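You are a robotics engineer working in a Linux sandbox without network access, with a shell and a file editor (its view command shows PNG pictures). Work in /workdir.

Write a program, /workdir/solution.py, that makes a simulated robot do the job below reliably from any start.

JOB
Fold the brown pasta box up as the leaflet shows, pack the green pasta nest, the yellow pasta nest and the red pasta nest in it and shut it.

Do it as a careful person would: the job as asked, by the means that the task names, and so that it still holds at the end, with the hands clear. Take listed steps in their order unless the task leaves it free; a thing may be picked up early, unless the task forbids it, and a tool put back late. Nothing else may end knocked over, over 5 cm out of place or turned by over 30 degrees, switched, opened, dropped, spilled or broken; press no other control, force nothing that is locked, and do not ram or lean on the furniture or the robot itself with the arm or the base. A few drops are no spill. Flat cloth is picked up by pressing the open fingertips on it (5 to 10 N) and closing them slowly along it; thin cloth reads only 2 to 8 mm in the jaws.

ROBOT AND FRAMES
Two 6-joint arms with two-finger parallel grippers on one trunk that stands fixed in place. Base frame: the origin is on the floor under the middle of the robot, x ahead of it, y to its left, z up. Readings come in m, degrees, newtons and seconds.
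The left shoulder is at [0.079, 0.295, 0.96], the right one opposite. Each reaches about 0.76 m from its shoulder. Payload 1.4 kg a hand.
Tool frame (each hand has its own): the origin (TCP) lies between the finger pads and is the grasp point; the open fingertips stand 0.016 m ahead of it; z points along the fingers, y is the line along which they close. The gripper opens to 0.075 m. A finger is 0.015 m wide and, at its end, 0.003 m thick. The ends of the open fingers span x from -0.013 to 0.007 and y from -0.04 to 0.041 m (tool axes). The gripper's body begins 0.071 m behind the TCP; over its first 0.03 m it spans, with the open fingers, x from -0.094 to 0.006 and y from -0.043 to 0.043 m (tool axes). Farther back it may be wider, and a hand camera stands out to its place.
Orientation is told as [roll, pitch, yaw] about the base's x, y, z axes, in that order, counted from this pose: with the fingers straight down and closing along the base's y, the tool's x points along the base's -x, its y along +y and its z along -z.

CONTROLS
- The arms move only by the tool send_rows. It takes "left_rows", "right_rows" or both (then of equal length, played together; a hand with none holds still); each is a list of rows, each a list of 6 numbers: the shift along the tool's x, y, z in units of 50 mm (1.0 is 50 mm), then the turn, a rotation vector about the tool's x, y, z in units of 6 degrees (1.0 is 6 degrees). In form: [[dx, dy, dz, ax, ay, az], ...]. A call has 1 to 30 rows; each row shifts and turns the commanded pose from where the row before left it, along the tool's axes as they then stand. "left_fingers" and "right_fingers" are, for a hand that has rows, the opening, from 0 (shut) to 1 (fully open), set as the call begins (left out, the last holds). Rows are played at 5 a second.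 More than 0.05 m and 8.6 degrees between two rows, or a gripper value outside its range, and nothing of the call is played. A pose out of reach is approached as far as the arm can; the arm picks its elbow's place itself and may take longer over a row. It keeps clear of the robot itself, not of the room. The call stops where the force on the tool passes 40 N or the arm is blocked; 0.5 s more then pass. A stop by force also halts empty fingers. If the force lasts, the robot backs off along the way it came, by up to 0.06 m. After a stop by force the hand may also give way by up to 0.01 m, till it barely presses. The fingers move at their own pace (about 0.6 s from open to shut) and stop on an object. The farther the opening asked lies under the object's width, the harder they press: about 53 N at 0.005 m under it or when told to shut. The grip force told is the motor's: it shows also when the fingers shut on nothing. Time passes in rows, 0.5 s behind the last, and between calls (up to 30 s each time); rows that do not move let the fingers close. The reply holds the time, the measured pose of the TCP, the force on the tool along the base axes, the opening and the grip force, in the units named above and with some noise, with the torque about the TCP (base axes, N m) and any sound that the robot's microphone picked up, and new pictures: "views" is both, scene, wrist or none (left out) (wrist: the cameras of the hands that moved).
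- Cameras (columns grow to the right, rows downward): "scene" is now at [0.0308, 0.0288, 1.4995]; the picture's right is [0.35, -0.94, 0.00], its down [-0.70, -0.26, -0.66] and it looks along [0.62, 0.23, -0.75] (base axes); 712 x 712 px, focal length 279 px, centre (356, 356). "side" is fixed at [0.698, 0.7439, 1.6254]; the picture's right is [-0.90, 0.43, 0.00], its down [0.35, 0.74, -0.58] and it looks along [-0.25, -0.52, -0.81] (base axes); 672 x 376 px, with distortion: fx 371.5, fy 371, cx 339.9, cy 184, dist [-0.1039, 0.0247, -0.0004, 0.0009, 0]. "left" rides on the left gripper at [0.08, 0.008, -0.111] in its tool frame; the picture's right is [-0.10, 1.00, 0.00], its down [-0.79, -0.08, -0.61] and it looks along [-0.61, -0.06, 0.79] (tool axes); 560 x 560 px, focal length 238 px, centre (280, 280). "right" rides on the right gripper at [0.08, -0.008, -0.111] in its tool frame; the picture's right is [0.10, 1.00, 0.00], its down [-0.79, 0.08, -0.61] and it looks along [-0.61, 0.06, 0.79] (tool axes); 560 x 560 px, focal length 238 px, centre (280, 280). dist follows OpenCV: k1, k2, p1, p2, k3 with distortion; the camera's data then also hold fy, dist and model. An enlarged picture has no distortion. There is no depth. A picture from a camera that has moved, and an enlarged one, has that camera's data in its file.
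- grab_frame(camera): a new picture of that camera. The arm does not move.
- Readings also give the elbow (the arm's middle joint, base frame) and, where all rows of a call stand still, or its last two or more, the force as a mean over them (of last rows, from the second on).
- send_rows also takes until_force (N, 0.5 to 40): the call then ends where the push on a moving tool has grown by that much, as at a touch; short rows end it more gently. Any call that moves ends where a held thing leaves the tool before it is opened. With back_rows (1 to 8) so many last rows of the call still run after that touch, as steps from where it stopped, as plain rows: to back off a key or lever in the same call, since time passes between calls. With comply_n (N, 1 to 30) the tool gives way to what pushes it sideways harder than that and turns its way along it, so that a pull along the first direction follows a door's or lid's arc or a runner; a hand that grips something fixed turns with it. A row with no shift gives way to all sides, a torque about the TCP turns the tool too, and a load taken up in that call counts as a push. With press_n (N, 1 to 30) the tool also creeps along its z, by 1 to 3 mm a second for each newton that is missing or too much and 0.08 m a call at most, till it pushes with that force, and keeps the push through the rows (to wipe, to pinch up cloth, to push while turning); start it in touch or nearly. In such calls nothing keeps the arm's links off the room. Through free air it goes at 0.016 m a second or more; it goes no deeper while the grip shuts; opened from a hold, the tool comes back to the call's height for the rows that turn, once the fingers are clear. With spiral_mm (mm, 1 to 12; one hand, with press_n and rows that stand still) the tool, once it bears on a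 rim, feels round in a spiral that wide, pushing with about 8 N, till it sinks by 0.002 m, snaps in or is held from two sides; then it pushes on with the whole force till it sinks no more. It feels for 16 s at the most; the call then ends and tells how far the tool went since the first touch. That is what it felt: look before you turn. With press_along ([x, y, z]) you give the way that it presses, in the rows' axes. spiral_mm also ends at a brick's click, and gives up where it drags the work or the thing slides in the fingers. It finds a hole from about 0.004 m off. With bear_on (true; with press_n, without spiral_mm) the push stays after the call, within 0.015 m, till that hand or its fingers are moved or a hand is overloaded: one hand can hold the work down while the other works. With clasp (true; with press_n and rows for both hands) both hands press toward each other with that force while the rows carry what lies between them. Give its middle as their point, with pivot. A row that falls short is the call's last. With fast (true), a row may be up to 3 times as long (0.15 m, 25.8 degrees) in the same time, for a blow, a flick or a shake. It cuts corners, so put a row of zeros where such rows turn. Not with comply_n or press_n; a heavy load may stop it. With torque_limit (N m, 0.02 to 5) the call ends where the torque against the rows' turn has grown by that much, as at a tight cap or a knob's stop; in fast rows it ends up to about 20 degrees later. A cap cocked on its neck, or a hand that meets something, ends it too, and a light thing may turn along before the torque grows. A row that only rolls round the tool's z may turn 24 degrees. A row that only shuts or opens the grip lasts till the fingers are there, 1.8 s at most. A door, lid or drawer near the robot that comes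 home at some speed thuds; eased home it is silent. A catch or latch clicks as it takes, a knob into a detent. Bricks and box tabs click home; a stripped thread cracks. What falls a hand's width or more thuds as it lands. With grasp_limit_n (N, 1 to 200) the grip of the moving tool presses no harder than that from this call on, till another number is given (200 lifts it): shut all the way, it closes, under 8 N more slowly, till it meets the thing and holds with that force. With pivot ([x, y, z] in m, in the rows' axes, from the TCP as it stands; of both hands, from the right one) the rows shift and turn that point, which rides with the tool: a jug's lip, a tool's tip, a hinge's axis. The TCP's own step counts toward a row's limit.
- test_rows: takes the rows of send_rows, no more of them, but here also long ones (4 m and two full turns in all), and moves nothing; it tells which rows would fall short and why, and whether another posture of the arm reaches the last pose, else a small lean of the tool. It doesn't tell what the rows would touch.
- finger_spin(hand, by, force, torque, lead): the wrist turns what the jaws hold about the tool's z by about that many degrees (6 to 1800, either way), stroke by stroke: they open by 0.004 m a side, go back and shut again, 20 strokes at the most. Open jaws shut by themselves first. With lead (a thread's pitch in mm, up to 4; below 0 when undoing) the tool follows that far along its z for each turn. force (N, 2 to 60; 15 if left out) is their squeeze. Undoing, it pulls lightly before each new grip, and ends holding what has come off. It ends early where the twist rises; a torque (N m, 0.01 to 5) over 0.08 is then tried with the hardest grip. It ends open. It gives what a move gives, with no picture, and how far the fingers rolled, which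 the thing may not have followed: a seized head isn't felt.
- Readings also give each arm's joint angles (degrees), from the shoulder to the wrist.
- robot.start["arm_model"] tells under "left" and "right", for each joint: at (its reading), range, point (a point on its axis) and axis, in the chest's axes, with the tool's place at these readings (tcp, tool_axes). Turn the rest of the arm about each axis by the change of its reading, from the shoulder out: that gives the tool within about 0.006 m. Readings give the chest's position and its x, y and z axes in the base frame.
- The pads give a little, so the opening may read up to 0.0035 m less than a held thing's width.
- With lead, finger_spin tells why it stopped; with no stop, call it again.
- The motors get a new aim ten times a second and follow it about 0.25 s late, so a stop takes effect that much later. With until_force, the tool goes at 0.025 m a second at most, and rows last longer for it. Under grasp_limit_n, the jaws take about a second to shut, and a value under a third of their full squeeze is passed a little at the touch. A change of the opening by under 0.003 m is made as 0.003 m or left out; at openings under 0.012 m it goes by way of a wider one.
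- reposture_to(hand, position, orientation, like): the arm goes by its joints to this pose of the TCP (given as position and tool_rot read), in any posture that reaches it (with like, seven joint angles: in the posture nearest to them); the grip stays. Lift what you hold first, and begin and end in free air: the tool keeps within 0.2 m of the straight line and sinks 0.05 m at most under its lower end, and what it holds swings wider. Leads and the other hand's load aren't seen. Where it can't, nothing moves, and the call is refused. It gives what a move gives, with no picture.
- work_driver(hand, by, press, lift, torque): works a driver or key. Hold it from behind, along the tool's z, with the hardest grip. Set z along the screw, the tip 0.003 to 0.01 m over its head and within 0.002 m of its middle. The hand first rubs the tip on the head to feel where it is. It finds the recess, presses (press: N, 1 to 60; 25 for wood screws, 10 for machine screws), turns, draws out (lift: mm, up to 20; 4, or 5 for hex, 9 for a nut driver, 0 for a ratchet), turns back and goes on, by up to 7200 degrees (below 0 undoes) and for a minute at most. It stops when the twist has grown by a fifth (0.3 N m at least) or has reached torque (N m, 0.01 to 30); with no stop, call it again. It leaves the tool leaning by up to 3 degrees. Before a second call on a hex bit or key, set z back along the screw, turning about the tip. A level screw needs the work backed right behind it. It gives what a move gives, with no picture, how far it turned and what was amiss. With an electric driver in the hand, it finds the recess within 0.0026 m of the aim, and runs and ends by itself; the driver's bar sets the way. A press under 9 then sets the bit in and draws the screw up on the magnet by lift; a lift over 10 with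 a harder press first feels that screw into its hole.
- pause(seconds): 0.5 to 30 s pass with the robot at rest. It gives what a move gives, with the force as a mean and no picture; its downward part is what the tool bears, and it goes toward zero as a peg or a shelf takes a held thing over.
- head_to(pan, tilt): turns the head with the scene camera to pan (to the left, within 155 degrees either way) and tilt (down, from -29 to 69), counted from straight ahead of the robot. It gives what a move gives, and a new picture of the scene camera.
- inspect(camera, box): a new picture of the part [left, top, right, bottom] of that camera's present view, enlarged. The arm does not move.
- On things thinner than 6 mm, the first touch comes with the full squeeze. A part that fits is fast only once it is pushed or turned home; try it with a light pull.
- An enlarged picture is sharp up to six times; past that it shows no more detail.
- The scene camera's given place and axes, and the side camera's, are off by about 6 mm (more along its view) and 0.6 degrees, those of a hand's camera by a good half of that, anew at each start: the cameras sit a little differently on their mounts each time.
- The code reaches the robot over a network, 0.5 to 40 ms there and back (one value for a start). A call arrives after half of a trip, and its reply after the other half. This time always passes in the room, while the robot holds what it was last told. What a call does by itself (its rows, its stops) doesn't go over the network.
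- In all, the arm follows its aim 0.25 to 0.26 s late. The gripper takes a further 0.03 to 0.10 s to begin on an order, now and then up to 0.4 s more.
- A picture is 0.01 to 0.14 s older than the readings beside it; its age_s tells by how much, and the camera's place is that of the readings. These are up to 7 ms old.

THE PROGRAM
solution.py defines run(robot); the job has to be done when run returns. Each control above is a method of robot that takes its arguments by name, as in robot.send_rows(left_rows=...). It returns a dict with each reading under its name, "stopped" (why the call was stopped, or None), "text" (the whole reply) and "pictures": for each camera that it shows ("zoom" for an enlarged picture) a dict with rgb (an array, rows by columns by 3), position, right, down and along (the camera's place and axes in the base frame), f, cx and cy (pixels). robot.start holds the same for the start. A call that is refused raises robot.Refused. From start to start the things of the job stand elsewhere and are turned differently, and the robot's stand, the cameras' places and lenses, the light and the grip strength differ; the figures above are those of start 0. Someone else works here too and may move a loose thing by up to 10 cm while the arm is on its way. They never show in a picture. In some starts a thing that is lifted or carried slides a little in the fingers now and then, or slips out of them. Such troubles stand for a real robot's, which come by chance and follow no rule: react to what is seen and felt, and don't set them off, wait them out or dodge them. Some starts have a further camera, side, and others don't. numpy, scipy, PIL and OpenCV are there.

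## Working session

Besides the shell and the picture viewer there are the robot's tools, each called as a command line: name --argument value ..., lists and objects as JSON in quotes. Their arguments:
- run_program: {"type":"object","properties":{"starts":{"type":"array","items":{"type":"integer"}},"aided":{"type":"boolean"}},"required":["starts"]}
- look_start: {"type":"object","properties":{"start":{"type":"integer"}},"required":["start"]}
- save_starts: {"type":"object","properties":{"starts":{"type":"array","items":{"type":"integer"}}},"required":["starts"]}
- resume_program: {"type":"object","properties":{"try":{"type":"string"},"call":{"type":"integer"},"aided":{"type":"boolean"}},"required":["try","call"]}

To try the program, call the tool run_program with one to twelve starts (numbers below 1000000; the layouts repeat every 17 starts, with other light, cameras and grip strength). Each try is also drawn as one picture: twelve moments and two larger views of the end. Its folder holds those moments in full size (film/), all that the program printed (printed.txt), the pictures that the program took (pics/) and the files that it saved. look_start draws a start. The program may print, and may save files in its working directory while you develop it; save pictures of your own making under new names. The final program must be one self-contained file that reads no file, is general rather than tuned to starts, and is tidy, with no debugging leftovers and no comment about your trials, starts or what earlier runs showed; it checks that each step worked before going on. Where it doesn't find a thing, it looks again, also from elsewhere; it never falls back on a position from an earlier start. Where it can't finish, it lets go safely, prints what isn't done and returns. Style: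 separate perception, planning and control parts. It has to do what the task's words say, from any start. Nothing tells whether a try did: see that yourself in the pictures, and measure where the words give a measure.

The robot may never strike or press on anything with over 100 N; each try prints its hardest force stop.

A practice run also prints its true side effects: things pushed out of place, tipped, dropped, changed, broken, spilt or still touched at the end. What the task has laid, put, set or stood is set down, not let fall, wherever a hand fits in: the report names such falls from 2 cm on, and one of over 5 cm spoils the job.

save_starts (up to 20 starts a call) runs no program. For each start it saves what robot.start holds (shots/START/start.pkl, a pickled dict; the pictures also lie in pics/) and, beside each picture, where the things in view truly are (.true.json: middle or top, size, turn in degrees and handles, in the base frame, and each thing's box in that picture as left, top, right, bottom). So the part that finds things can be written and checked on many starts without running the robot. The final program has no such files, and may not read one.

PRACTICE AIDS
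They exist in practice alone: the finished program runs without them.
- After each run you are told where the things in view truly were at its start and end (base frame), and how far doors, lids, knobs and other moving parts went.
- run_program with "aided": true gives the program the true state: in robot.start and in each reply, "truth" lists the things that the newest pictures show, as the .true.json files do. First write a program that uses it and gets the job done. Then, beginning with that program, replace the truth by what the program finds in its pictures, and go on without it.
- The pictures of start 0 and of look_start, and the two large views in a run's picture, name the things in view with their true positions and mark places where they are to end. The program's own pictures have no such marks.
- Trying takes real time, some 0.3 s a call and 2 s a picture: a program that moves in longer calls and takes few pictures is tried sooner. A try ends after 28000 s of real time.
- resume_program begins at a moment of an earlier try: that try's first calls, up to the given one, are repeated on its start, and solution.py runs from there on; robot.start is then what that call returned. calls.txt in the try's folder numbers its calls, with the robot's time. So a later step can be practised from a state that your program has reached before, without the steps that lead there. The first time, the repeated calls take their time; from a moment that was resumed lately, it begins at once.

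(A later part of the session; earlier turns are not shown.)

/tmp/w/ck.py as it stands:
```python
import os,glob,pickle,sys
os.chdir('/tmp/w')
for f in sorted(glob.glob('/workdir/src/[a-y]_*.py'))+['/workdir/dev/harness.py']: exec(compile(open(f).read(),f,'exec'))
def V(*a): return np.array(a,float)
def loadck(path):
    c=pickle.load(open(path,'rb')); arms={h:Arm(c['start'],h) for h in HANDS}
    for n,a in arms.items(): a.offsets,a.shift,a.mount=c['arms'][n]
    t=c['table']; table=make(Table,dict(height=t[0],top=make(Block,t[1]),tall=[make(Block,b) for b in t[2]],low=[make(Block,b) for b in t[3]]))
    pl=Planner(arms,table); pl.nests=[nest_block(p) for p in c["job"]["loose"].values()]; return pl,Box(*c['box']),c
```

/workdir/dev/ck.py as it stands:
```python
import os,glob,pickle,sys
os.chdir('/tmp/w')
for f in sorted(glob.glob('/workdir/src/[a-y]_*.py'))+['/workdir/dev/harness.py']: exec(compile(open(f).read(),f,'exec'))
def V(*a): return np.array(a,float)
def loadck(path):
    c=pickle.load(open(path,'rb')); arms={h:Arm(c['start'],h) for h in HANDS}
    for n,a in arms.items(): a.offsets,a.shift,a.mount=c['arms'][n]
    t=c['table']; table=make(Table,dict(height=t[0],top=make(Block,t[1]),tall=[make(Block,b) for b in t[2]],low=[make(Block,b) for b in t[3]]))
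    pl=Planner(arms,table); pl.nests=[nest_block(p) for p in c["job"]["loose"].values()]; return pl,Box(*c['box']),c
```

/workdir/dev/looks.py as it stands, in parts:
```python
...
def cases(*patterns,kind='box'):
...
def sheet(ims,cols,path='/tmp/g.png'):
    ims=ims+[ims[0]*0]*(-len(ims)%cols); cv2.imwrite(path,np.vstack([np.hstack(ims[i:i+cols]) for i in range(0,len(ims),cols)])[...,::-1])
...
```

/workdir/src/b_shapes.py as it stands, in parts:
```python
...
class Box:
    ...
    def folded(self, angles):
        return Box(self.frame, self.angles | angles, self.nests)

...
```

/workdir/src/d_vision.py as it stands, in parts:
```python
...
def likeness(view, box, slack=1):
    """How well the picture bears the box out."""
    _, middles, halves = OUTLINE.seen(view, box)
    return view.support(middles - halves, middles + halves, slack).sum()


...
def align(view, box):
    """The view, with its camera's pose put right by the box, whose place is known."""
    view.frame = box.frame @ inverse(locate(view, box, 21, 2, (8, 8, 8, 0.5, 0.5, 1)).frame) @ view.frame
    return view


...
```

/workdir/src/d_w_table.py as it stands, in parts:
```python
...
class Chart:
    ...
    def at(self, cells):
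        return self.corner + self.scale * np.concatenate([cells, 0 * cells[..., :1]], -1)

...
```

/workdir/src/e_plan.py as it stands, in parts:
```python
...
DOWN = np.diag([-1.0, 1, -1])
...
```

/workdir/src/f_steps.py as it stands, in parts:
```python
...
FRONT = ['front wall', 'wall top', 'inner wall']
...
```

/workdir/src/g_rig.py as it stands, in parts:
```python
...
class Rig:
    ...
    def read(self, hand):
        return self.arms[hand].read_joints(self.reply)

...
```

```bash
cd /workdir && cat src/d_vision.py src/d_y_eyes.py && cat dev/looks.py
```

```text
# ======================================================================================
# Perception: edges in a picture
# ======================================================================================

WAYS = 12
BRIGHTNESS, TINT, HUE = np.array([(0.4, 0.5, 0.1), (-0.7, 1.7, -1.0), (-1.6, 2.6, -1.0)], 'f4')


def edge_maps(rgb):
    """For each of some directions, how clearly an edge runs that way at each pixel (0 to 1)."""
    logs = np.log(rgb.astype('f4') + 12)
    channels = np.dstack([logs @ BRIGHTNESS, logs @ TINT])
    v, u = np.mgrid[-8:9, -8:9]
    slopes = []
    for angle in np.arange(WAYS) * 180 / WAYS:
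        along, across = u * cosd(angle) + v * sind(angle), v * cosd(angle) - u * sind(angle)
        slopes.append(cv2.filter2D(channels, -1, across * np.exp(-along ** 2 / 24 - across ** 2 / 2.4), borderType=cv2.BORDER_REPLICATE))
    slopes = np.square(slopes)
    grain = np.median(slopes[:, ::8, ::8][:, logs[::8, ::8, 0] > 4.6], (0, 1)) + 1e-4
    energy = slopes @ (1 / grain).astype('f4')
    return energy / (cv2.dilate(energy.max(0), np.ones((5, 5))) + 40)


class View:
    """A picture, the pose of its camera and what of it the robot hides."""

    def __init__(self, picture, frame, balls):
        self.rgb, self.frame = picture['rgb'], frame
        self.f, self.centre = picture['f'], np.array([picture['cx'], picture['cy']]) - 0.5
        self.open = np.zeros(self.rgb.shape[:2], 'u1')
        self.open[4:-4, 4:-4] = 1
        depths = (balls[:, :3] - frame[:3, 3]) @ frame[:3, 2]
        for ball, depth in zip(balls[depths > 2 * balls[:, 3]], depths[depths > 2 * balls[:, 3]]):
            radius = self.f * ball[3] * np.linalg.norm(ball[:3] - frame[:3, 3]) / depth ** 2
            cv2.circle(self.open, self.project(ball[:3]).round().astype(int).tolist(), int(radius) + 5, 0, -1)

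    @property
    @functools.lru_cache(3)
    def edges(self):
        return edge_maps(self.rgb)

    def project(self, points):
        local = (points - self.frame[:3, 3]) @ self.frame[:3, :3]
        return self.f * local[..., :2] / np.maximum(local[..., 2:], 1) + self.centre

    def rates(self, points):
        """How the points' pixels move as the points move: (n, 2, 3)."""
        local = (points - self.frame[:3, 3]) @ self.frame[:3, :3]
        depth = np.maximum(local[:, 2], 1)[:, None, None]
        return self.f / depth * (self.frame[:3, :2].T - local[:, :2, None] / depth * self.frame[:3, 2])

    def cells(self, pixels):
        """Row and column of each pixel, those outside the picture at its border."""
        return tuple(np.clip(pixels[..., i] + 0.5, 0, self.open.shape[1 - i] - 1).astype(int) for i in (1, 0))

    def shows(self, points):
        return (self.open[self.cells(self.project(points))] > 0) & ~PLATFORM.hides(self.frame[:3, 3], points)

    @functools.lru_cache(6)
    def evidence(self, slack):
        """For each direction and pixel, what speaks for (above 0) or against an edge within slack pixels."""
        disc = cv2.getStructuringElement(cv2.MORPH_ELLIPSE, (2 * slack + 1,) * 2)
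        spread = np.array([cv2.GaussianBlur(cv2.dilate(edges, disc), (0, 0), 0.3 + slack / 2) for edges in self.edges])
        return (spread - 0.7 * spread.mean(0) - 0.15) * self.open

    def support(self, starts, ends, slack):
        """The evidence for short pieces of edge, by their length in pixels."""
        starts, ends = self.project(starts), self.project(ends)
        runs = ends - starts
        lengths = np.minimum(np.hypot(runs[..., 0], runs[..., 1]), 12)
        return self.evidence(slack)[(way_of(runs), *self.cells((starts + ends) / 2))] * lengths


def way_of(runs):
    return np.round(np.arctan2(runs[..., 1], runs[..., 0]) * (WAYS / np.pi)).astype(int) % WAYS


# ======================================================================================
# Perception: the box
# ======================================================================================

NAMES = list(PANELS)


def family(name):
    """A panel and all that hangs on it."""
    return [name] + [member for child, panel in PANELS.items() if panel.parent == name for member in family(child)]


class Outline:
    """Short pieces of the blank's cut edges and creases."""

    STEP = 6.0

    def __init__(self):
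        flat, rows = Box(np.eye(4)).blocks(), []
        slots = [rectangle(x, x + 34, -72.5, -68)[::-1] for x in (-67, 33)]
        for index, (name, panel) in enumerate(PANELS.items()):
            children = [flat[child] for child in PANELS if PANELS[child].parent == name]
            for ring in [panel.outline] + slots * (name == 'base'):
                for a, b in zip(np.array(ring), np.roll(ring, -1, 0)):
                    count = max(1, round(np.linalg.norm(b - a) / self.STEP))
                    run = np.r_[b - a, 0] / count
                    for middle in np.r_[a, CARD / 2] + run * (np.arange(count)[:, None] + 0.5):
                        crease = panel.parent is not None and flat[panel.parent].distance(middle) < 0.1
                        if name == 'inner wall' and middle[1] < -177 and 33 < abs(middle[0]) < 67:
                            middle[1] -= 3
                        if all(child.distance(middle) > 0.1 for child in children):
                            for face in (-1,) if crease else (1,) if ring is not panel.outline else (-1, 1):
                                rows.append([index, crease, *middle + face * (CARD / 2 + 0.1) * Z + 0.1 * unit(np.cross(run, Z)), *run])
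        rows = np.array(rows)
        self.panels, self.creases, self.middles, self.runs = rows[:, 0].astype(int), rows[:, 1] > 0, rows[:, 2:5], rows[:, 5:]
        self.carried = np.array([[member in family(name) for name in NAMES] for member in NAMES])

    def placed(self, box):
        """The middles of all pieces, and half their runs."""
        frames = np.array([box.panel(name) for name in NAMES])[self.panels]
        return rotate(frames[:, :3, :3], self.middles) + frames[:, :3, 3], rotate(frames[:, :3, :3], self.runs) / 2

    def seen(self, view, box):
        """The pieces that are in sight: their panels, their middles and half their runs."""
        middles, halves = self.placed(box)
        sharp = np.array([box.angles[name] > 20 for name in NAMES])[self.panels]
        keep = np.flatnonzero((sharp | ~self.creases) & view.shows(middles))
        for block in box.blocks().values():
            keep = keep[~block.hides(view.frame[:3, 3], middles[keep])]
        return self.panels[keep], middles[keep], halves[keep]


OUTLINE = Outline()


def likeness(view, box, slack=1):
    """How well the picture bears the box out."""
    _, middles, halves = OUTLINE.seen(view, box)
    return view.support(middles - halves, middles + halves, slack).sum()


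def silhouette(view, box):
    mask = np.zeros(view.open.shape, 'u1')
    for name, panel in PANELS.items():
        corners = view.project(place(box.panel(name), np.insert(panel.outline, 2, CARD / 2, 1)))
        cv2.fillConvexPoly(mask, corners.round().astype('i4'), 1)
    return mask * view.open


def card_map(view, box):
    """From 1 where a pixel has the hue of the box to -1 where it is as far from that as the table's, in light or shade."""
    hues, mask = cv2.blur(np.log(view.rgb.astype('f4') + 12) @ HUE, (5, 5)), silhouette(view, box)
    around = (cv2.dilate(mask, np.ones((61, 61))) - mask) * view.open
    if not mask.any() or not around.any():
        return 0 * hues
    card, table = np.median(hues[mask > 0]), np.median(hues[around > 0])
    return np.clip(2 - 4 * np.abs(hues - card) / max(abs(table - card), 0.1), -1, 1)


def agreement(view, box, names=NAMES):
    """The mean evidence along the edges of the named panels, and how many pixels of them are in sight."""
    panels, middles, halves = OUTLINE.seen(view, box)
    mine = np.isin(panels, [NAMES.index(name) for name in names])
    starts, ends = (middles - halves)[mine], (middles + halves)[mine]
    length = np.minimum(np.linalg.norm(view.project(ends) - view.project(starts), axis=1), 12).sum()
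    return view.support(starts, ends, 1).sum() / (length + 20), length


def search_place(view, box, shift, swivel, step, count=3):
    """The likeliest places for the box within a shift and a swivel, tried step mm apart."""
    _, middles, halves = OUTLINE.seen(view, box)
    some = np.random.default_rng(0).permutation(len(middles))[:260]
    centre = middles.mean(0) * [1, 1, 0] if len(middles) else box.frame[:3, 3]
    slack = int(np.clip(0.7 * step * view.f / np.linalg.norm(centre + box.frame[2, 3] * Z - view.frame[:3, 3]), 1, 12))
    ahead, aside = grid(*[np.arange(-(shift // step), shift // step + 1) * step] * 2)
    shifts = np.c_[ahead, aside, 0 * ahead][np.hypot(ahead, aside) <= shift]
    found = []
    for angle in np.linspace(-swivel, swivel, 2 * int(np.ceil(3 * swivel / step)) + 1):
        turned = swing(centre, Z, angle)
        points, half = (place(turned, middles[some]) + shifts[:, None]).astype('f4'), halves[some] @ turned[:3, :3].T
        scores = view.support(points - half, points + half, slack).sum(1)
        found.append((scores.max(), angle, pose(shifts[scores.argmax()]) @ turned @ box.frame))
    chosen = []
    for _, angle, frame in sorted(found, key=lambda entry: -entry[0]):
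        if all(abs(angle - taken) > step for taken, _ in chosen):
            chosen.append((angle, frame))
    return [box.at(frame) for _, frame in chosen[:count]]


def probe(view, box, offsets, names):
    """For each piece in sight: the edges across it, its length, and how it moves across with the box's pose and the named creases."""
    panels, middles, halves = OUTLINE.seen(view, box)
    if len(middles) < 10:
        return np.zeros((0, len(offsets))), np.zeros(0), np.zeros((0, 6 + len(names)))
    rates = view.rates(middles)
    runs = 2 * rotate(rates, halves)
    across = unit(runs[:, ::-1] * [1, -1])
    pixels = (view.project(middles)[:, None] + offsets[:, None] * across[:, None]).astype('f4')
    rows = np.clip(pixels[..., 1], 0, len(view.rgb) - 1) + (way_of(runs) * len(view.rgb))[:, None].astype('f4')
    profiles = cv2.remap(view.edges.reshape(-1, len(view.rgb[0])), pixels[..., 0], rows, cv2.INTER_LINEAR) ** 2 * view.open[view.cells(pixels)]
    pulls = (across[:, None] @ rates)[:, 0]
    slopes = [pulls @ box.frame[:3, :3], np.cross(middles - box.frame[:3, 3], pulls) @ box.frame[:3, :3]]
    for name in names:
        frame, panel = box.panel(name), PANELS[name]
        levers = np.cross(middles - place(frame, panel.crease), pulls) @ rotate(frame[:3, :3], panel.axis)
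        slopes.append((levers * OUTLINE.carried[panels, NAMES.index(name)])[:, None])
    return profiles, np.linalg.norm(runs, axis=1), np.hstack(slopes)


def refine(views, box, loose, widths=(4, 2.5, 1.5, 1.2), bends=None):
    """Draws the box's edges onto those of the pictures.

    The box may move by about loose (mm and degrees, along and about its axes) and its creases by about bends.
    Gives the box and how sure its pose is, as an information matrix.
    """
    bends = bends or {}
    spread = np.r_[loose[:3], np.radians([*loose[3:], *bends.values()])]
    moved = np.zeros(len(spread))
    for width in widths:
        offsets, step = np.arange(-3 * width - 2, 3 * width + 2.1, 0.5), np.zeros(len(spread))
        profiles, lengths, slopes = map(np.concatenate, zip(*(probe(view, box, offsets, bends) for view in views)))
        for _ in range(6):
            weights = profiles * np.exp(-0.5 * ((offsets - (slopes @ step)[:, None]) / width) ** 2)
            mass = weights.sum(1) + 1e-9
            trust = mass / (mass + 0.25) * np.minimum(lengths / 12, 1) / width ** 2
            normal = (slopes.T * trust) @ slopes
            step = np.linalg.solve(normal + np.diag(spread ** -2), (slopes.T * trust) @ (weights @ offsets / mass) - moved / spread ** 2)
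        moved += step
        angles = {name: box.angles[name] + change for name, change in zip(bends, np.degrees(step[6:]))}
        box = box.at(box.frame @ twist(step[:6])).folded(angles)
    return box, normal[:6, :6]


def search_angles(views, box, names, count=4):
    """The likeliest shapes for the box as a crease is folded, or a crease and the next one."""
    flat, angles = box.folded(dict.fromkeys(names, 0)), np.arange(0, 121, 2.0)
    mine = np.flatnonzero(OUTLINE.carried[OUTLINE.panels, NAMES.index(names[0])])
    mine = np.random.default_rng(0).permutation(mine)[:200]
    middles, halves = (part[mine] for part in OUTLINE.placed(flat))
    ends = np.stack([middles - halves, middles + halves])
    for name in reversed(names):
        frame, panel = flat.panel(name), PANELS[name]
        moves = swing(place(frame, panel.crease), rotate(frame[:3, :3], panel.axis), angles)
        moved = place(moves, ends.reshape(-1, 3)).reshape(-1, *ends.shape)
        ends = np.where(OUTLINE.carried[OUTLINE.panels[mine], NAMES.index(name), None], moved, ends)
    scores = sum(view.support(ends[..., 0, :, :], ends[..., 1, :, :], 2 * len(names)).sum(-1) for view in views)
    peaks = np.argwhere(scores == maximum_filter(scores, 7))
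    return [box.folded(dict(zip(names, angles[peak]))) for peak in sorted(peaks, key=lambda peak: -scores[tuple(peak)])[:count]]


ON_TABLE = (8, 8, 0.5, 0.2, 0.2, 3)
PINNED = (0.3, 0.3, 0.3, 0.1, 0.1, 0.1)


def locate(view, box, shift, swivel, loose=ON_TABLE):
    """The box where the picture shows it, within a shift and a swivel of where it is expected."""
    guesses = [box] + search_place(view, box, shift, swivel, max(3, shift / 14), 2)
    return max((refine([view], guess, loose, (3, 2, 1.3))[0] for guess in guesses), key=lambda fit: likeness(view, fit))


def align(view, box):
    """The view, with its camera's pose put right by the box, whose place is known."""
    view.frame = box.frame @ inverse(locate(view, box, 21, 2, (8, 8, 8, 0.5, 0.5, 1)).frame) @ view.frame
    return view


def follow(views, box, worked):
    """Finds the folds of a box that is about as expected, but for the worked creases, which are given in chains of one or two."""
    def fitted(guess, bends):
        return refine(views, guess, PINNED, (3, 2, 1.3), bends)[0]

    def merit(fit):
        surprise = sum(abs(fit.angles[name] - box.angles[name]) for name in NAMES)
        return sum(likeness(view, fit) + (card * silhouette(view, fit)).sum() / 30 for view, card in zip(views, cards)) - surprise

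    cards = [card_map(view, box) for view in views]
    for names in worked:
        box = max((fitted(guess, dict.fromkeys(names, 4)) for guess in [box] + search_angles(views, box, names)), key=merit)
    return fitted(box, {name: 2.5 for name in NAMES if box.angles[name] != 0})


# ======================================================================================
# Perception: where to look
# ======================================================================================

HEAD_POSES = [(3, 56), (40, 56), (-35, 56), (3, 35)]
CREASES = [('front wall', 'inner wall'), ('back wall', 'lid'), *((name,) for name in NAMES[6:])]


class Eyes:
    """Takes the pictures, with the cameras' true poses as far as they are known."""

    def __init__(self, rig):
        self.rig, self.error, self.picture = rig, np.zeros(6), None

    def _from_head(self, picture):
        return View(picture, camera_pose(picture) @ twist(self.error), np.vstack([self.rig.outline(hand) for hand in HANDS]))

    def turn(self, pan, tilt):
        self.rig.reply = self.rig.robot.head_to(pan=pan, tilt=tilt)
        self.picture = self.rig.reply['pictures']['scene']

    def whole(self):
        """What the head saw when it was last turned."""
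        return self._from_head(self.picture)

    def _enlarged(self, camera, whole, points, margin):
        pixels = whole.project(np.vstack([points + margin * way for way in (X, Y, -X, -Y)]))
        size = np.array(whole.open.shape[::-1])
        half = np.clip(np.ptp(pixels, axis=0).max() / 2, size.min() / 12, size.min() / 2)
        middle = np.clip((pixels.min(0) + pixels.max(0)) / 2, half, size - half)
        part = np.r_[middle - half, middle + half].round().astype(int).tolist()
        return self.rig.robot.inspect(camera=camera, box=part)['pictures']['zoom']

    def zoom(self, points, margin):
        """A new picture from the head, enlarged to the points and a margin round them."""
        return self._from_head(self._enlarged('scene', self.whole(), points, margin))

    def _from_hand(self, hand, picture):
        rig = self.rig
        fingers = carry(rig.tool(hand), hand_balls(rig.gap(hand))[:-6])
        return View(picture, rig.arms[hand].eye(rig.read(hand), rig.aims[hand]), fingers)

    def from_hand(self, hand):
        return self._from_hand(hand, self.rig.robot.grab_frame(camera=hand)['pictures'][hand])

    def watch(self, hand, box):
        """An enlarged picture of the box from a hand that stands afar."""
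        view = self._from_hand(hand, self._enlarged(hand, self._from_hand(hand, self.rig.robot.start['pictures'][hand]), box.rim(), 24))
        return align(view, box)

    def sight_blank(self, box):
        """A close look at the flat blank, which lies about where the box does."""
        sighting = Sighting(self.zoom(box.rim(), 45))
        guesses = [box] + search_place(sighting.view, box, 24, 6, 3, 2)
        return sighting, sighting.fit(guesses, (20, 20, 12, 1.2, 1.2, 5), [(9, 6, 4, 2.5, 1.5, 1.2), (4, 2.5, 1.5, 1.2)])

    def find_blank(self):
        """Looks for the flat blank on a table in front of the robot, and leaves the head turned toward it."""
        for height, (pan, tilt) in itertools.product((750, 700, 800), HEAD_POSES):
            self.turn(pan, tilt)
            view = self.whole()
            guesses = search_place(view, Box(pose(rotate(turn(Z, pan), (420, 50, height)))), 280, 180, 14)
            box = max((refine([view], guess, (20, 20, 6, 0.6, 0.6, 5))[0] for guess in guesses), key=lambda fit: likeness(view, fit))
            sighting, box = self.sight_blank(box)
            if sighting.quality > 0.2:
                return sighting, box.at(level(box.frame))
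        raise Trouble('the blank is not to be seen')

    def find_box(self, box, worked, usual):
        """The box, and how well the head's picture agrees. If it agrees worse than usual, the search is made ever wider."""
        best, found = 0.13, None
        for shift, swivel, creases in ((24, 8, worked), (130, 35, CREASES), (260, 180, worked)):
            fit = locate(view := self.zoom(box.rim(), shift), box, shift, swivel)
            if shift > 24:
                fit = locate(view := self.zoom(fit.rim(), 24), fit, 9, 3)
            fit = fit.at(level(fit.frame, box.frame[2, 3]))
            fit = follow([view] + [self.watch(hand, fit) for hand in HANDS], fit, creases)
            fit = refine([view], fit, ON_TABLE, (2, 1.3))[0]
            if (quality := agreement(view, fit)[0]) > 1.15 * best:
                best, found = quality, fit.at(level(fit.frame, box.frame[2, 3]))
            if found and best > 0.7 * usual:
                break
        if found is None:
            raise Trouble('the box is not to be seen')
        return found, best

    def find_nests(self, table, box, hints):
        """The feet of the nests by colour, looked for round the hints and then all over the table."""
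        tiles = [np.array([ahead, aside, table.height]) for ahead in (350, 650) for aside in (-50, 250, -350)]
        found = {}
        for centre, reach in hints + [(tile, 200) for tile in tiles]:
            view = self.zoom(centre[None], reach)
            found = nests_in(view, table, box, centre, reach) | found
            if len(found) == len(NEST_HUES):
                break
        return found
"""offline tracker data: cases(glob) -> list of dict(run,call,views(),expected,worked,truth)"""
exec(open('/workdir/dev/ck.py').read())
def mkview(p,r):
    v=View.__new__(View); v.rgb=cv2.imread(p)[...,::-1].copy(); v.frame,v.f,v.centre=r[2:5]; v.open=np.unpackbits(r[5])[:v.rgb[...,0].size].reshape(v.rgb.shape[:2]); return v
def cases(*patterns,kind='box'):
    out=[]
    for d in sorted(x for p in patterns for x in glob.glob('/workdir/runs/'+p)):
        if not os.path.exists(d+'/looks.pkl'): continue
        calls=[int(l.split()[0]) for l in open(d+'/calls.txt') if l.split()[-1]=='inspect']; pics=sorted(glob.glob(d+'/pics/*zoom.png'),key=lambda p:int(os.path.basename(p).split('_')[0])); m=dict(zip(calls[::-1],pics[::-1]))
        for r in pickle.load(open(d+'/looks.pkl','rb')):
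            if r[0]==kind and r[1] in m:
                rs=[r]+(list(r[10]) if len(r)>10 else [])
                out.append(dict(run=os.path.basename(d),call=r[1]+2*(len(r)>10),views=lambda rs=rs,m=m:[mkview(m[x[1]],x) for x in rs],expected=Box(*r[6]),worked=r[7],truth=Box(*r[8])))
    return out
def track(c,vs,expected=None,worked=None):
    box=expected or c['expected']; fit=locate(vs[0],box,24,8); fit=fit.at(level(fit.frame,box.frame[2,3]))
    for v in vs[1:]: align(v,fit)
    return refine(vs[:1],follow(vs,fit,c['worked'] if worked is None else worked),ON_TABLE,(2,1.3))[0]
def draw(view,box,size=None):
    im=view.rgb.copy(); im[view.open==0]//=2; _,m,h=OUTLINE.seen(view,box); s=view.support(m-h,m+h,1)
    for p,c in zip(view.project(m),s): cv2.circle(im,p.round().astype(int).tolist(),1,(0,0,255) if c>0 else (255,0,0),-1)
    return im if size is None else cv2.resize(im,(size,size),interpolation=cv2.INTER_AREA)
def sheet(ims,cols,path='/tmp/g.png'):
    ims=ims+[ims[0]*0]*(-len(ims)%cols); cv2.imwrite(path,np.vstack([np.hstack(ims[i:i+cols]) for i in range(0,len(ims),cols)])[...,::-1])
def errs(found,tb,lim=4): return {n:found.angles[n]-tb.angles[n] for n in SHORT if abs(found.angles[n]-tb.angles[n])>lim}
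if __name__=='__main__' and len(sys.argv)>1:
    cs=cases(*sys.argv[1:]); bad=0
    for c in cs:
        vs=c['views'](); v=vs[0]; f=track(c,vs); e=inverse(c['truth'].frame)@f.frame; er=errs(f,c['truth'],4)
        if f.angles['inner wall']>75: er.pop('wall top',0); er.pop('inner wall',0)
        if er or np.linalg.norm(e[:2,3])>3: bad+=1; print(c['run'],c['call'],f'q={agreement(v,f)[0]:.2f} err',fmt(e[:2,3]),f'[{show(er)}] like',*[f'{likeness(v,f):.0f}/{likeness(v,c["truth"].at(f.frame)):.0f}' for v in vs],flush=True)
    print(bad,'of',len(cs))
```

```bash
cd /workdir
cat > /tmp/t30.py <<'E'
import sys; sys.argv=sys.argv[:1]
exec(open('/workdir/dev/looks.py').read())
cs=cases('064_start14','064_start11')
ims=[]
for run,call,ang in (('064_start14',325,dict(zip(FRONT,(52,31,64)))),('064_start11',317,dict(zip(FRONT,(90,70,108))))):
    for c in cs:
        if c['run']==run and abs(c['call']-call)<9:
            vs=c['views'](); tb=c['truth'].folded(ang)
            if run.endswith('14'): tb=tb.folded({'left front ear':79})
            for v in vs[1:]: align(v,tb)
            print(run,c['call'],[round(likeness(v,tb)) for v in vs],[round(likeness(v,c['expected'].at(tb.frame))) for v in vs])
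            ims+=[cv2.resize(v.rgb,(480,480),interpolation=cv2.INTER_AREA) for v in vs]
            break
sheet(ims,3)
E
python /tmp/t30.py
```

```text
064_start14 325 [1100, 533, 871] [385, 102, 217]
064_start11 317 [1388, 735, 1355] [1309, 659, 1130]
```

View /tmp/g.png

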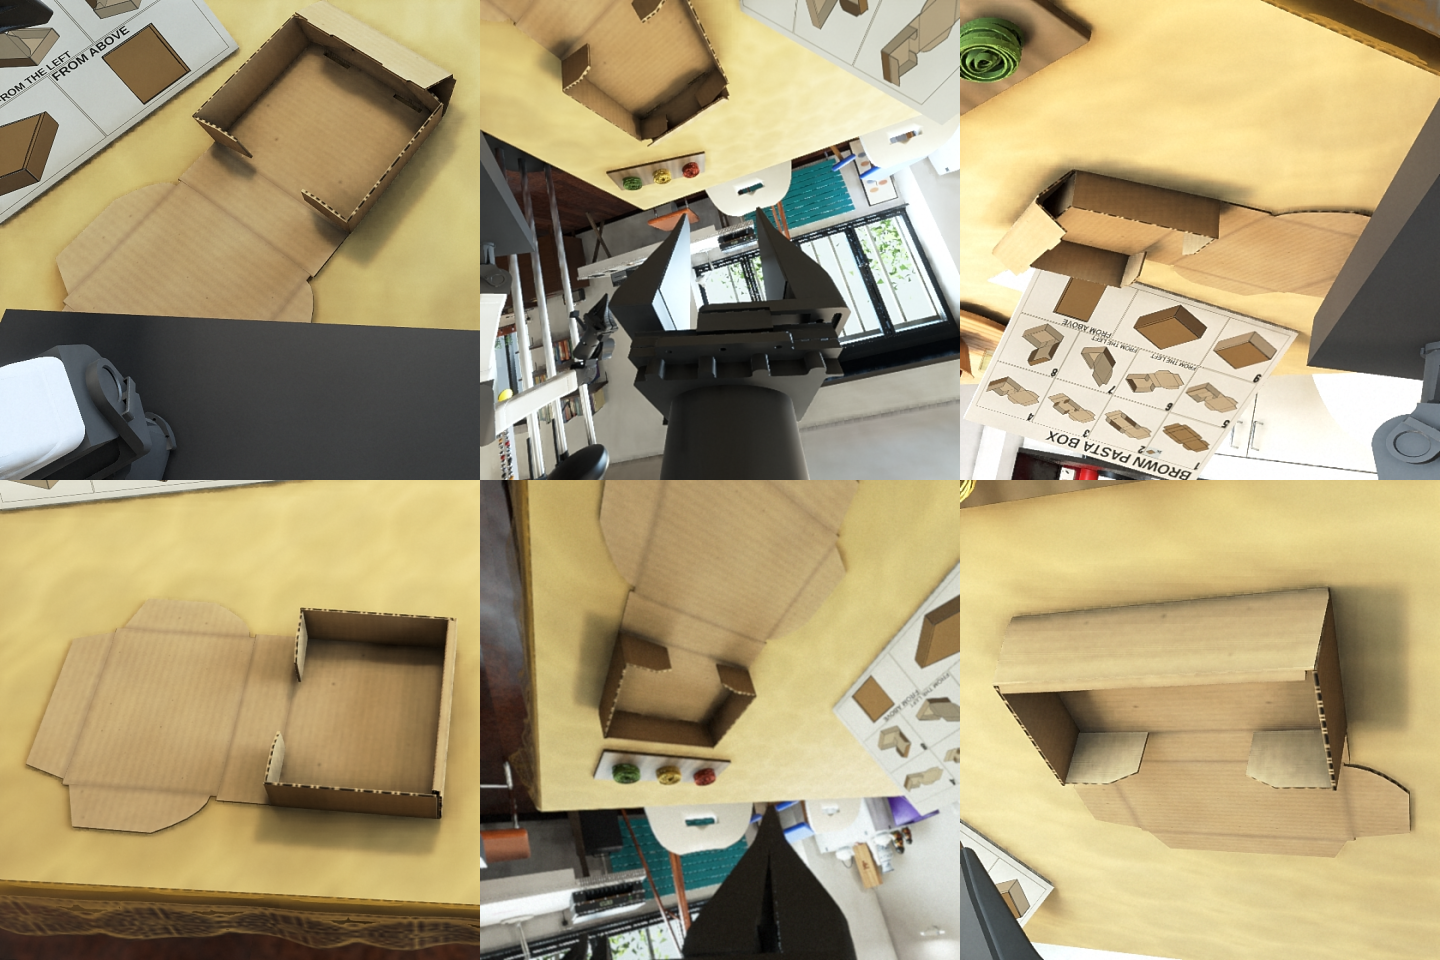

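```bash
cd /workdir && cat src/e_plan.py
```

```text
# ======================================================================================
# Planning: ways for the hands
# ======================================================================================

class Stroke:
    """One of the choices for one arm: its tool poses, and the force that a spot of the hand exerts at each."""

    def __init__(self, arm, choices, index, cost):
        self.arm, self.hand, self.cost = arm, arm.hand, cost
        self.tools, self.spot, self.forces = choices.tools[index], choices.spots[index], choices.forces[index]
        self.gap, self.boxes, self.entry = choices.gap, choices.boxes, choices.entry
        self.manner, self.after = choices.manner, choices.after
        self.joints, self.points = arm.solve(self.tools), place(self.tools, self.spot)

    def aims(self, load=1.0, shift=(0, 0, 0)):
        return self.arm.aim(self.arm.solve(pose(shift) @ self.tools), self.forces * load, self.spot)

    def outline(self):
        """Balls round the arm and the hand, both where they are and where the motors aim."""
        some = np.unique(np.linspace(0, len(self.tools) - 1, 5).round().astype(int))
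        balls = np.vstack([*self.arm.outline(self.joints[some], self.gap), *self.arm.told_outline(self.aims()[some], self.gap)])
        return balls[np.unique((balls / 14).round(), axis=0, return_index=True)[1]]


class Choices:
    """Many ways to do the same thing: tools (m, n, 4, 4), spots (m, 3), forces (m, n, 3), dislike (m).

    The box is in the given shapes along the way, the fingers may touch the named panels, and they come in from entry.
    """

    def __init__(self, tools, spots, forces, gap, dislike, boxes, touched, entry):
        self.tools, self.gap, self.boxes, self.touched, self.entry = tools, gap, boxes, touched, entry
        self.spots = np.broadcast_to(spots, (len(tools), 3))
        self.forces = np.broadcast_to(forces, tools.shape[:2] + (3,))
        self.dislike = np.broadcast_to(dislike, len(tools))
        self.manner, self.after, self.joints = 'hold', {}, {}

    def meant(self, manner, after=()):
        """Notes in what manner the stroke is to be made, and the angles that it should leave behind."""
        self.manner, self.after = manner, dict(after)
        return self

    def against(self, stroke):
        """The same holds, disliked by the moment with which the stroke would turn the box about them."""
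        levers = stroke.points - (self.tools[:, -1, :3, 3] + rotate(self.tools[:, -1, :3, :3], self.spots))[:, None]
        holds = copy.copy(self)
        holds.dislike = self.dislike + shortfall(-np.abs(np.cross(levers, stroke.forces)[..., 2]).max(1), -1000, -250)
        return holds


def shortfall(have, least, ample):
    """Nothing where there is ample room, 1 at the least that will do, and endless below that."""
    return np.where(have < least, np.inf, np.maximum((ample - have) / (ample - least), 0) ** 2)


def cost_of(plan):
    return sum(stroke.cost for stroke in plan) if plan else np.inf


class Planner:
    """Picks, from the ways to do a thing, those that the arms reach with room to spare.

    After failures it is less strict about which is best, so that it does not pick the same one again.
    """

    def __init__(self, arms, table):
        self.arms, self.table, self.nests, self.failures = arms, table, [], 0

    @property
    def low(self):
        return self.table.low + self.nests

    def room(self, arm, q, gap):
        """How near the arm comes to the platform or a tall thing, and all but its fingers to the table."""
        balls = arm.outline(q, gap)
        palm = carry(arm.tool(q), PALM)
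        return np.minimum(clearance(balls, [PLATFORM] + self.table.tall), (palm[..., 2] - palm[..., 3]).min(-1) - self.table.height + 10)

    def box_room(self, tools, gap, box, touched=()):
        """How near the hand comes to the box and low things, but for its fingers and the panels that they are to touch."""
        reach = tools[..., :3, 3].reshape(-1, 3)
        blocks = {name: block for name, block in [*box.blocks().items(), *enumerate(self.low)]
                  if name == 'base' or block.distance(reach).min() < 200}
        fingers = carry(tools, hand_balls(gap)[:-len(PALM)])
        room = [clearance(fingers, [block]) + (14 if name in touched else 0) for name, block in blocks.items()]
        return np.minimum(np.min(room, 0), clearance(carry(tools, PALM), blocks.values()) - 3)

    def strokes(self, choices, hand, most=1, beside=None):
        """The best of the choices for a hand, best first, clear of the balls beside."""
        arm, gap = self.arms[hand], choices.gap
        some = np.unique(np.linspace(0, choices.tools.shape[1] - 1, 7).round().astype(int))
        if hand not in choices.joints:
            choices.joints[hand] = arm.solve(choices.tools[:, some])
        q = choices.joints[hand]
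        cost = choices.dislike + shortfall(arm.chain.margin(q).min(1), 4, 16)
        cost += min(self.failures, 3) * np.random.default_rng(self.failures).random(len(cost))
        cost[np.abs(np.diff(q, axis=1)).max((1, 2), initial=0) > 2] = np.inf
        order = np.argsort(cost)[:np.isfinite(cost).sum()]
        if beside is not None and len(order):
            order = order[apart(carry(choices.tools[order, -1], rough_hand(gap)), beside) > 10]
        found, size = [], 170 // len(some)
        for first in range(0, len(order), size):
            batch = order[first:first + size]
            limit = sorted(found)[most - 1][0] if len(found) >= most else np.inf
            if cost[batch[0]] >= limit:
                break
            aims = arm.aim(q[batch], choices.forces[batch][:, some], choices.spots[batch][:, None])
            told = arm.told_outline(aims, gap)
            room = np.minimum(self.room(arm, q[batch], gap), clearance(told, [PLATFORM]))
            total = cost[batch] + shortfall(arm.chain.margin(aims).min(1), 1, 6) + shortfall(room.min(1), 12, 30)
            if beside is not None:
                total += shortfall(np.minimum(apart(arm.outline(q[batch], gap), beside), apart(told, beside) + 3).min(1), 10, 32)
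            for step in some:
                left = total < limit
                if left.any():
                    room = self.box_room(choices.tools[batch[left], step], gap, choices.boxes[step], choices.touched)
                    total[left] += shortfall(room, 1.5, 7) / 2
            found += [(c, i) for c, i in zip(total, batch) if c < limit]
        return [Stroke(arm, choices, i, c) for c, i in sorted(found)[:most]]

    def single(self, choices, hands=HANDS, beside=None):
        return min((s for hand in hands for s in self.strokes(choices, hand, 1, beside)), key=lambda s: s.cost, default=None)

    def pair(self, holds, works):
        """The best strokes for one hand to hold while the other does the works, one after the other.

        Where no plain hold leaves room for all of them, the later ones are left to another plan.
        """
        best, plan = np.inf, None
        options = {hand: [] for hand in HANDS}
        for hand, work in itertools.product(HANDS, works):
            options[hand].append(all(options[hand]) and self.strokes(work, hand, 24))
        tries = [(len(works), rank) for rank in (0, 5, 13, 23)] + [(1, rank) for rank in (0, 1, 2, 4, 7, 11, 16) if len(works) > 1]
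        for (count, rank), hand in itertools.product(tries, HANDS):
            if not all(options[hand][:count]) or rank >= max(map(len, options[hand][:count])):
                continue
            chosen = [strokes[min(rank, len(strokes) - 1)] for strokes in options[hand][:count]]
            if cost_of(chosen) >= best - 0.3 - (count < len(works)):
                continue
            if hold := self.single(holds.against(chosen[0]), [other(hand)], np.vstack([stroke.outline() for stroke in chosen])):
                chosen += itertools.takewhile(bool, (self.single(work, [hand], hold.outline()) for work in works[count:]))
                if len(chosen) < len(works):
                    hold.cost += 1.5 if holds.manner == 'hold' else np.inf
                if cost_of([hold] + chosen) < best:
                    best, plan = cost_of([hold] + chosen), [hold] + chosen
        return plan

    def plan(self, box, ways):
        """The best strokes for the ways: a hold and some works for the other hand, or one work alone."""
        holds, *works = ways(box)
        if holds is not None:
            return self.pair(holds, works)
        stroke = self.single(works[0])
        return stroke and [stroke]

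    def standing_room(self, box, frames):
        """How much room the box would have at each of the frames, to the table's edge and to the things on it."""
        things = [block for block in self.low + self.table.tall + [PLATFORM] if block.distance(box.frame[:3, 3] + 9 * Z) > 50]
        rim = place(inverse(box.frame), box.rim())
        overhang = np.select([np.arange(len(rim)) < len(PANELS['base'].rim), rim[:, 2] < 12], [-25, 5], np.inf)
        points = place(frames, rim)
        return np.min([(overhang - self.table.top.distance(points)).min(-1), *(block.distance(points).min(-1) for block in things)], 0)

    def placing(self, box, ways, good):
        """The plan for the ways at the best place for the box, and a stroke that brings it toward there if it stands elsewhere.

        No place is taken to be better than one with a plan of good cost.
        """
        plan, move = self.plan(box, ways), None
        if (best := cost_of(plan)) < good + 0.7:
            return plan, move
        steps = np.array([40, 40, 15])
        places = np.transpose(grid(range(-7, 8), range(-7, 8), range(-9, 10) if handles(box) else [0])) * steps
        frames = pose(places * [1, 1, 0]) @ box.frame @ pose(rotation=turn(Z, places[:, 2]))
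        least = min(self.standing_room(box, box.frame), 12) - 1
        free = self.standing_room(box, frames) > least
        places, frames = places[free], frames[free]
        pairs = KDTree(places / steps).query_pairs(1.1, np.inf, output_type='ndarray').T
        lengths = np.linalg.norm((places[pairs[0]] - places[pairs[1]]) / (200, 200, 60), axis=1)
        start = np.abs(places).sum(1).argmin()
        efforts, before = dijkstra(csr_matrix((lengths, pairs), (len(places),) * 2), False, start, True)
        shapes = [box] + [choices.boxes[-1] for choices in ways(box) if choices]
        for goal in np.argsort(efforts)[1:]:
            if efforts[goal] + 0.7 + good >= best:
                break
            there = min(self.standing_room(shape, frames[goal]) for shape in shapes) > 12 and self.plan(box.at(frames[goal]), ways)
            if efforts[goal] + 0.7 + cost_of(there) < best:
                path = [goal]
                while before[path[-1]] != start:
                    path.append(before[path[-1]])
                if toward := self.move(box, frames[path], least - 4):
                    best, plan, move = efforts[goal] + 0.7 + cost_of(there), there, toward
        return plan, move

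    def move(self, box, frames, least):
        """A stroke that takes the box straight to one of the frames, of which the first are the most welcome."""
        best, found = np.inf, None
        for rank, frame in enumerate(frames):
            passed = np.array([between(box.frame, frame, share) for share in np.linspace(0, 1, 13)])
            if min(rank, 1) + rank / 4 < best and self.standing_room(box, passed).min() > least:
                for stroke in filter(None, map(self.single, moving_ways([box.at(each) for each in passed[::2]]))):
                    if min(rank, 1) + rank / 4 + stroke.cost < best:
                        best, found = min(rank, 1) + rank / 4 + stroke.cost, stroke
        return found

    def remoteness(self, point):
        """How far the point lies from the nearer shoulder, seen from above."""
        return min(np.linalg.norm((point - arm.chain.points[0])[:2]) for arm in self.arms.values())

    def depots(self, foot, box):
        """The best flat and free places (x, y, z, dislike) to which a remote nest can be fetched."""
        found = []
        for ahead, aside in zip(*grid(*[range(-180, 181, 20)] * 2)):
            point = foot + (ahead, aside, 0)
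            point[2] = self.table.floor(point)
            floors = {self.table.floor(point + 34 * way) for way in (X, Y, -X, -Y, unit(X + Y), unit(X - Y), unit(Y - X), -unit(X + Y))}
            things = self.table.tall + self.nests + list(box.blocks().values())
            if len(floors) == 1 and self.table.top.distance(point) < -50 and min(thing.distance(point + 12 * Z) for thing in things) > 55:
                found.append((*point, max(self.remoteness(point) - 560, 0) / 40 + np.hypot(ahead, aside) / 200))
        return sorted(found, key=lambda end: end[3])[:12:2]

    def lookouts(self, hand, box, count, beside):
        """Postures, as unlike each other as can be, from which the hand's camera sees much of the flat blank."""
        arm, random = self.arms[hand], np.random.default_rng(1)
        lean, heading, spin = random.uniform((0, -130, -180), (42, 130, 180), (3000, 3)).T
        tips = place(box.frame, random.uniform((-170, -220, 65), (170, 320, 110), (3000, 3)))
        tools = held_at(tips, turn(Z, heading) @ turn(Y, -lean) @ turn(Z, spin) @ DOWN, TIP * Z)
        seen = place(inverse(tools @ arm.camera), box.rim())
        inside = (np.abs(seen[..., :2] + [0, 0.3] * seen[..., 2:]) < [0.95, 0.65] * seen[..., 2:]).all(-1)
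        q = arm.solve(tools)
        q = q[(inside.mean(1) > 0.5) & (arm.chain.margin(q) > 10)]
        q = q[(self.room(arm, q, FULL_GAP) > 50) & (apart(arm.outline(q, FULL_GAP), beside) > 50)]
        if len(q) < count:
            raise Trouble(f'the {hand} hand cannot look at the box')
        chosen = [np.argmin(np.linalg.norm(q - q.mean(0), axis=1))]
        while len(chosen) < count:
            chosen.append(np.argmax(cdist(q / q.std(0), q[chosen] / q.std(0)).min(1)))
        return q[chosen][np.argsort(q[chosen, 5])]

    def route(self, hand, start, goal, gap, box, beside, wide=18):
        """Joint angles that lead from start to goal, clear of everything and of the balls beside."""
        arm = self.arms[hand]

        def room(q):
            tools = arm.tool(q)
            fingers = carry(tools, hand_balls(gap))
            both = np.concatenate([arm.outline(q, gap), arm.told_outline(arm.aim(q), gap)], -2)
            return np.min([self.room(arm, q, gap) - 6, self.box_room(tools, gap, box), apart(both, beside) - 8,
                           (fingers[..., 2] - fingers[..., 3]).min(-1) - self.table.height, 4 * arm.chain.margin(q)], 0)

        def clear(a, b):
            count = int(np.abs(b - a).max() / 0.04) + 3
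            q = np.linspace(a, b, count)
            tips = place(arm.tool(q), (0, 0, TIP))
            need = np.min([least + wide / 60 * np.linalg.norm(tips - end, axis=1) for end, least in ends], 0)
            return np.all(room(q) >= np.minimum(need, wide))

        def raised(q, by):
            return arm.solve(pose(by) @ arm.tool(q))

        ends = [(place(arm.tool(q), (0, 0, TIP)), min(room(q[None])[0], 10) - 2) for q in (start, goal)]
        if clear(start, goal):
            return np.array([start, goal])
        random = np.random.default_rng(0)
        trees = [[[start]], [[goal]]]
        for attempt in range(120):
            side = attempt % 2
            stem = trees[side][-1 if attempt < 8 else random.integers(len(trees[side]))]
            if attempt < 6:
                q = raised(stem[-1], 40 * Z)
            elif attempt < 8:
                q = np.r_[stem[-1][0], arm.REST[1:]]
            elif random.random() < 0.5:
                q = raised(stem[-1], random.normal(0, 35, 3) + 40 * Z - 30 * arm.tool(stem[-1])[:3, 2])
            else:
                q = stem[-1] + random.uniform(0.2, 1) * (arm.REST - stem[-1]) * (random.random(6) < 0.7)
            if clear(stem[-1], q):
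                trees[side].append(stem + [q])
                for branch in sorted(trees[1 - side], key=lambda b: len(b) + np.abs(b[-1] - q).max())[:5]:
                    if clear(q, branch[-1]):
                        way = stem + [q] + branch[::-1]
                        return np.array(way[::-1] if side else way)
        return self.route(hand, start, goal, gap, box, beside, wide / 2) if wide > 5 else None


def other(hand):
    return HANDS[1 - HANDS.index(hand)]


# ======================================================================================
# Planning: ways to hold and fold card
# ======================================================================================

CORNERS = np.array([(x, y, TIP) for x in (6, -4) for y in (2.5, -2.5)])
KNUCKLES = np.array([(x, y, -12.0) for x in (6, -34) for y in (7, -7)])
DOWN = np.diag([-1.0, 1, -1])


def grid(*values):
    """Each combination of the values, as one array for each."""
    return [np.array(column, float) for column in zip(*itertools.product(*values))]


def slanted(ahead, lean, tilt, spin):
    """Tool rotations with the fingers down, leant toward ahead, tilted across it and spun from it."""
    across = np.cross(ahead, Z)
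    return turn(across, lean) @ turn(ahead, tilt) @ turn(Z, spin) @ pointing(-Z, ahead)


def foremost(rotations, ways):
    """The corner of the shut fingertips that leads in a direction."""
    return CORNERS[np.argmax(rotate(np.swapaxes(rotations, -1, -2), ways) @ CORNERS.T, 1)]


def pressing(boxes, name, points, force):
    """Ways to hold the box still, with the shut fingertips on a panel that lies flat: points (x, y, dislike)."""
    index, lean, heading, spin = grid(range(len(points)), (5, 17, 29, 40), range(-120, 121, 30), range(-135, 136, 45))
    points = np.array(points, float)[index.astype(int)]
    rotations = turn(Z, heading) @ turn(Y, -lean) @ turn(Z, spin) @ DOWN
    spots = foremost(rotations, -Z)
    frames = np.array([box.panel(name) for box in boxes])
    tips = place(frames, np.c_[points[:, :2], np.full(len(points), CARD * (frames[-1, 2, 2] > 0))])
    tools = held_at(np.swapaxes(tips, 0, 1), rotations[:, None], spots[:, None])
    lying = [name for name in PANELS if boxes[-1].panel(name)[2, 2] > 0.97]
    return Choices(tools, spots, force, 0, points[:, 2] + (lean / 55) ** 2, boxes, [name] + lying, Z)


def pushing(boxes, name, points, depths, lifts, inward, leans, touched):
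    """Ways to fold with the shut fingers against a panel's edge, at points (x, y, dislike) of it.

    The fingertips reach past the edge by depths, and push with lifts across the panel and with inward along it.
    Where they can't reach past it, only a finger's flat face finds a hold, with its whole end on the table.
    """
    panel = PANELS[name]
    frames = np.array([box.panel(name) for box in boxes])
    outward, across = rotate(frames[:, :3, :3], panel.outward), frames[:, :3, 2]
    ahead = unit(np.cross(rotate(frames[0, :3, :3], panel.axis), Z))
    tilts, spins = (range(-36, 37, 12), (-90, -60, -20, 20, 60, 90)) if np.any(depths) else ([0], (-90, 90))
    index, lean, tilt, spin = grid(range(len(points)), list(leans), tilts, spins)
    points = np.array(points, float)[index.astype(int)]
    rotations = slanted(ahead, lean, tilt, spin)
    leant = turn(np.cross(ahead, Z), lean)
    spots = foremost(rotations, rotate(leant, ahead - 0.05 * Z))
    fingers = rotate(leant, -Z)[:, None]
    past = np.where(dot(fingers, across)[..., None] < 0, fingers, -outward) * np.reshape(depths, (-1, 1))
    edges = np.swapaxes(place(frames, np.c_[points[:, :2], np.zeros(len(points))]), 0, 1)
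    forces = across * np.reshape(lifts, (-1, 1)) - outward * np.reshape(inward, (-1, 1))
    raised = rotate(rotations, spots - foremost(rotations, -Z))[:, 2]
    dislike = points[:, 2] + np.array([leans[value] for value in lean]) + (tilt / 50) ** 2 + 0.3 * cosd(spin)
    dislike[raised > max(0.7, np.min(depths) / 2)] = np.inf
    return Choices(held_at(edges + past, rotations[:, None], spots[:, None]), spots, forces, 0, dislike, boxes, touched, -ahead)


def sweeping(boxes, name, point, height, forces, slack):
    """Ways to turn an upright panel, with the shut fingertips low on its outer face.

    Higher up, the fingers may stand out toward the panel by slack at the most.
    """
    frames = np.array([box.panel(name) for box in boxes])
    across = unit(frames[:, :3, 2] * [1, 1, 0])
    turned = np.degrees(np.unwrap(np.arctan2(across[:, 1], across[:, 0])))
    lean, heading, spin, follow = grid((4, 14, 24), range(-180, 180, 40), range(-180, 180, 20), (0, 0.5, 1))
    spins = spin[:, None] + follow[:, None] * (turned - turned[0])
    rotations = (turn(Z, heading) @ turn(Y, -lean))[:, None] @ turn(Z, spins) @ DOWN
    middle = CORNERS.mean(0)
    ways = rotate(np.swapaxes(rotations, -1, -2), across)
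    low = (ways @ (CORNERS - middle).T).max(-1)
    high = (ways @ (KNUCKLES - middle).T).max(-1)
    tips = place(frames, (*point, 0)) - across * np.maximum(low, high)[..., None]
    tips[..., 2] = boxes[0].frame[2, 3] + height + 5 * sind(lean)[:, None]
    dislike = (lean / 45) ** 2 + follow / 8 + shortfall(slack - (high - low).max(1), 0, slack) / 2
    forces = across * np.reshape(forces, (-1, 1))
    return Choices(held_at(tips, rotations, middle), middle, forces, 0, dislike, boxes, [name], -across[0])


def rolling(boxes, name, point, forces, gap):
    """Ways to roll a panel over the top, with the leading fingertip of the open hand on its outer face."""
    frames = np.array([box.panel(name) for box in boxes])
    ahead = boxes[0].frame[:3, 1]
    along, tilt, spin = grid((-20, 0, 20), range(-36, 37, 9), (-90, 90))
    rotations = slanted(ahead, 0 * tilt, tilt, spin)
    spots = foremost(rotations, -Z)
    spots[:, 1] = np.sign(rotations[:, :, 1] @ ahead) * (gap / 2 + 1.25)
    tips = np.swapaxes(place(frames, along[:, None] * X + point * Y - Z), 0, 1)
    return Choices(held_at(tips, rotations[:, None], spots[:, None]), spots, forces, gap, (tilt / 45) ** 2 + np.abs(along) / 100,
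                   boxes, [name, 'wall top'], -ahead)


def pinching(boxes, name, thickness, forces=(0, 0, 0)):
    """Ways to hold a panel by its faces, with the fingers over its edge. The forces act at its foot."""
    panel = PANELS[name]
    along, tilt, flip = grid((-30, 0, 30), range(-45, 46, 9), (1, -1))
    fingers = rotate(turn(Z, tilt), -panel.outward)
    points = panel.crease + 38 * panel.outward + along[:, None] * panel.axis + (thickness - CARD) / 2 * Z
    grips = pose(points, pointing(fingers, flip[:, None] * np.cross(fingers, Z)))
    tools = np.array([box.panel(name) for box in boxes]) @ grips[:, None]
    return Choices(tools, 42 * Z, forces, 44, (tilt / 50) ** 2 + np.abs(along) / 150, boxes, family(name), Z)


def lugging(boxes, name, thickness):
    """Ways to hold a standing wall upright, and bring the box along by it."""
    choices = pinching([box.folded({name: 90}) for box in boxes], name, thickness)
    return choices.meant('lug', {name: max(boxes[0].angles[name], 78)})


def tracing(boxes, path, leans, forces, way, touched, alongs=(0,), extras=None, spins=(-90, -70, 70, 90)):
    """Ways for a fingertip to follow a path (y, z) in the box's frame, with the fingers leant toward way * y."""
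    frame, extras = boxes[0].frame, extras or {0: 0}
    ahead = frame[:3, 1] * way
    along, extra, tilt, spin = grid(alongs, list(extras), range(-36, 37, 12), spins)
    rotations = slanted(ahead, extra[:, None] + np.array(leans, float), tilt[:, None], spin[:, None])
    spots = foremost(rotations[:, len(path) // 2], ahead - 0.3 * Z)
    tips = place(frame, np.insert(np.array(path, float), 0, 0, 1)) + along[:, None, None] * frame[:3, 0]
    tools = held_at(tips, rotations, spots[:, None])
    tools[..., 2, 3] += np.maximum(0, frame[2, 3] + 2 - place(tools, CORNERS)[..., 2].min(-1))
    dislike = np.abs(along) / 100 + np.array([extras[value] for value in extra]) + (tilt / 50) ** 2 + 0.3 * cosd(spin)
    forces = np.insert(np.array(forces, float), 0, 0, 1) @ frame[:3, :3].T
    return Choices(tools, spots, forces, 0, dislike, boxes, touched, -ahead)


def carrying(box, start, ends, lift, leans, short=0):
    """Ways to bring a nest, level, from its foot at start to one of the ends (x, y, z, dislike).

    It is lifted to a height on the way, and may be gripped short of its middle. Steeply leant fingers grip higher up.
    """
    index, lean, heading, veer = grid(range(len(ends)), leans, range(-104, 105, 8), range(-60, 61, 20))
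    ends, shares = np.array(ends, float)[index.astype(int)], np.array([0, 0, 1 / 4, 2 / 4, 3 / 4, 1, 1])
    feet = start + shares[:, None] * (ends[:, None, :3] - start)
    feet[:, 1:-1, 2] = lift
    yawed = turn(Z, heading[:, None] + veer[:, None] * shares)
    grips = feet - short * yawed[..., 0] + np.interp(lean, (0, 45, 56), (10, 13, 20))[:, None, None] * Z
    spot = np.array([0, 0, 12.0])
    tools = held_at(grips, yawed @ turn(Y, -lean)[:, None] @ DOWN, spot)
    dislike = ends[:, 3] + (lean / 50) ** 2 + np.abs(veer) / 200
    return Choices(tools, spot, np.zeros(3), 2 * NEST_RADIUS + 9, dislike, [box] * len(shares), ['base'], Z)
```

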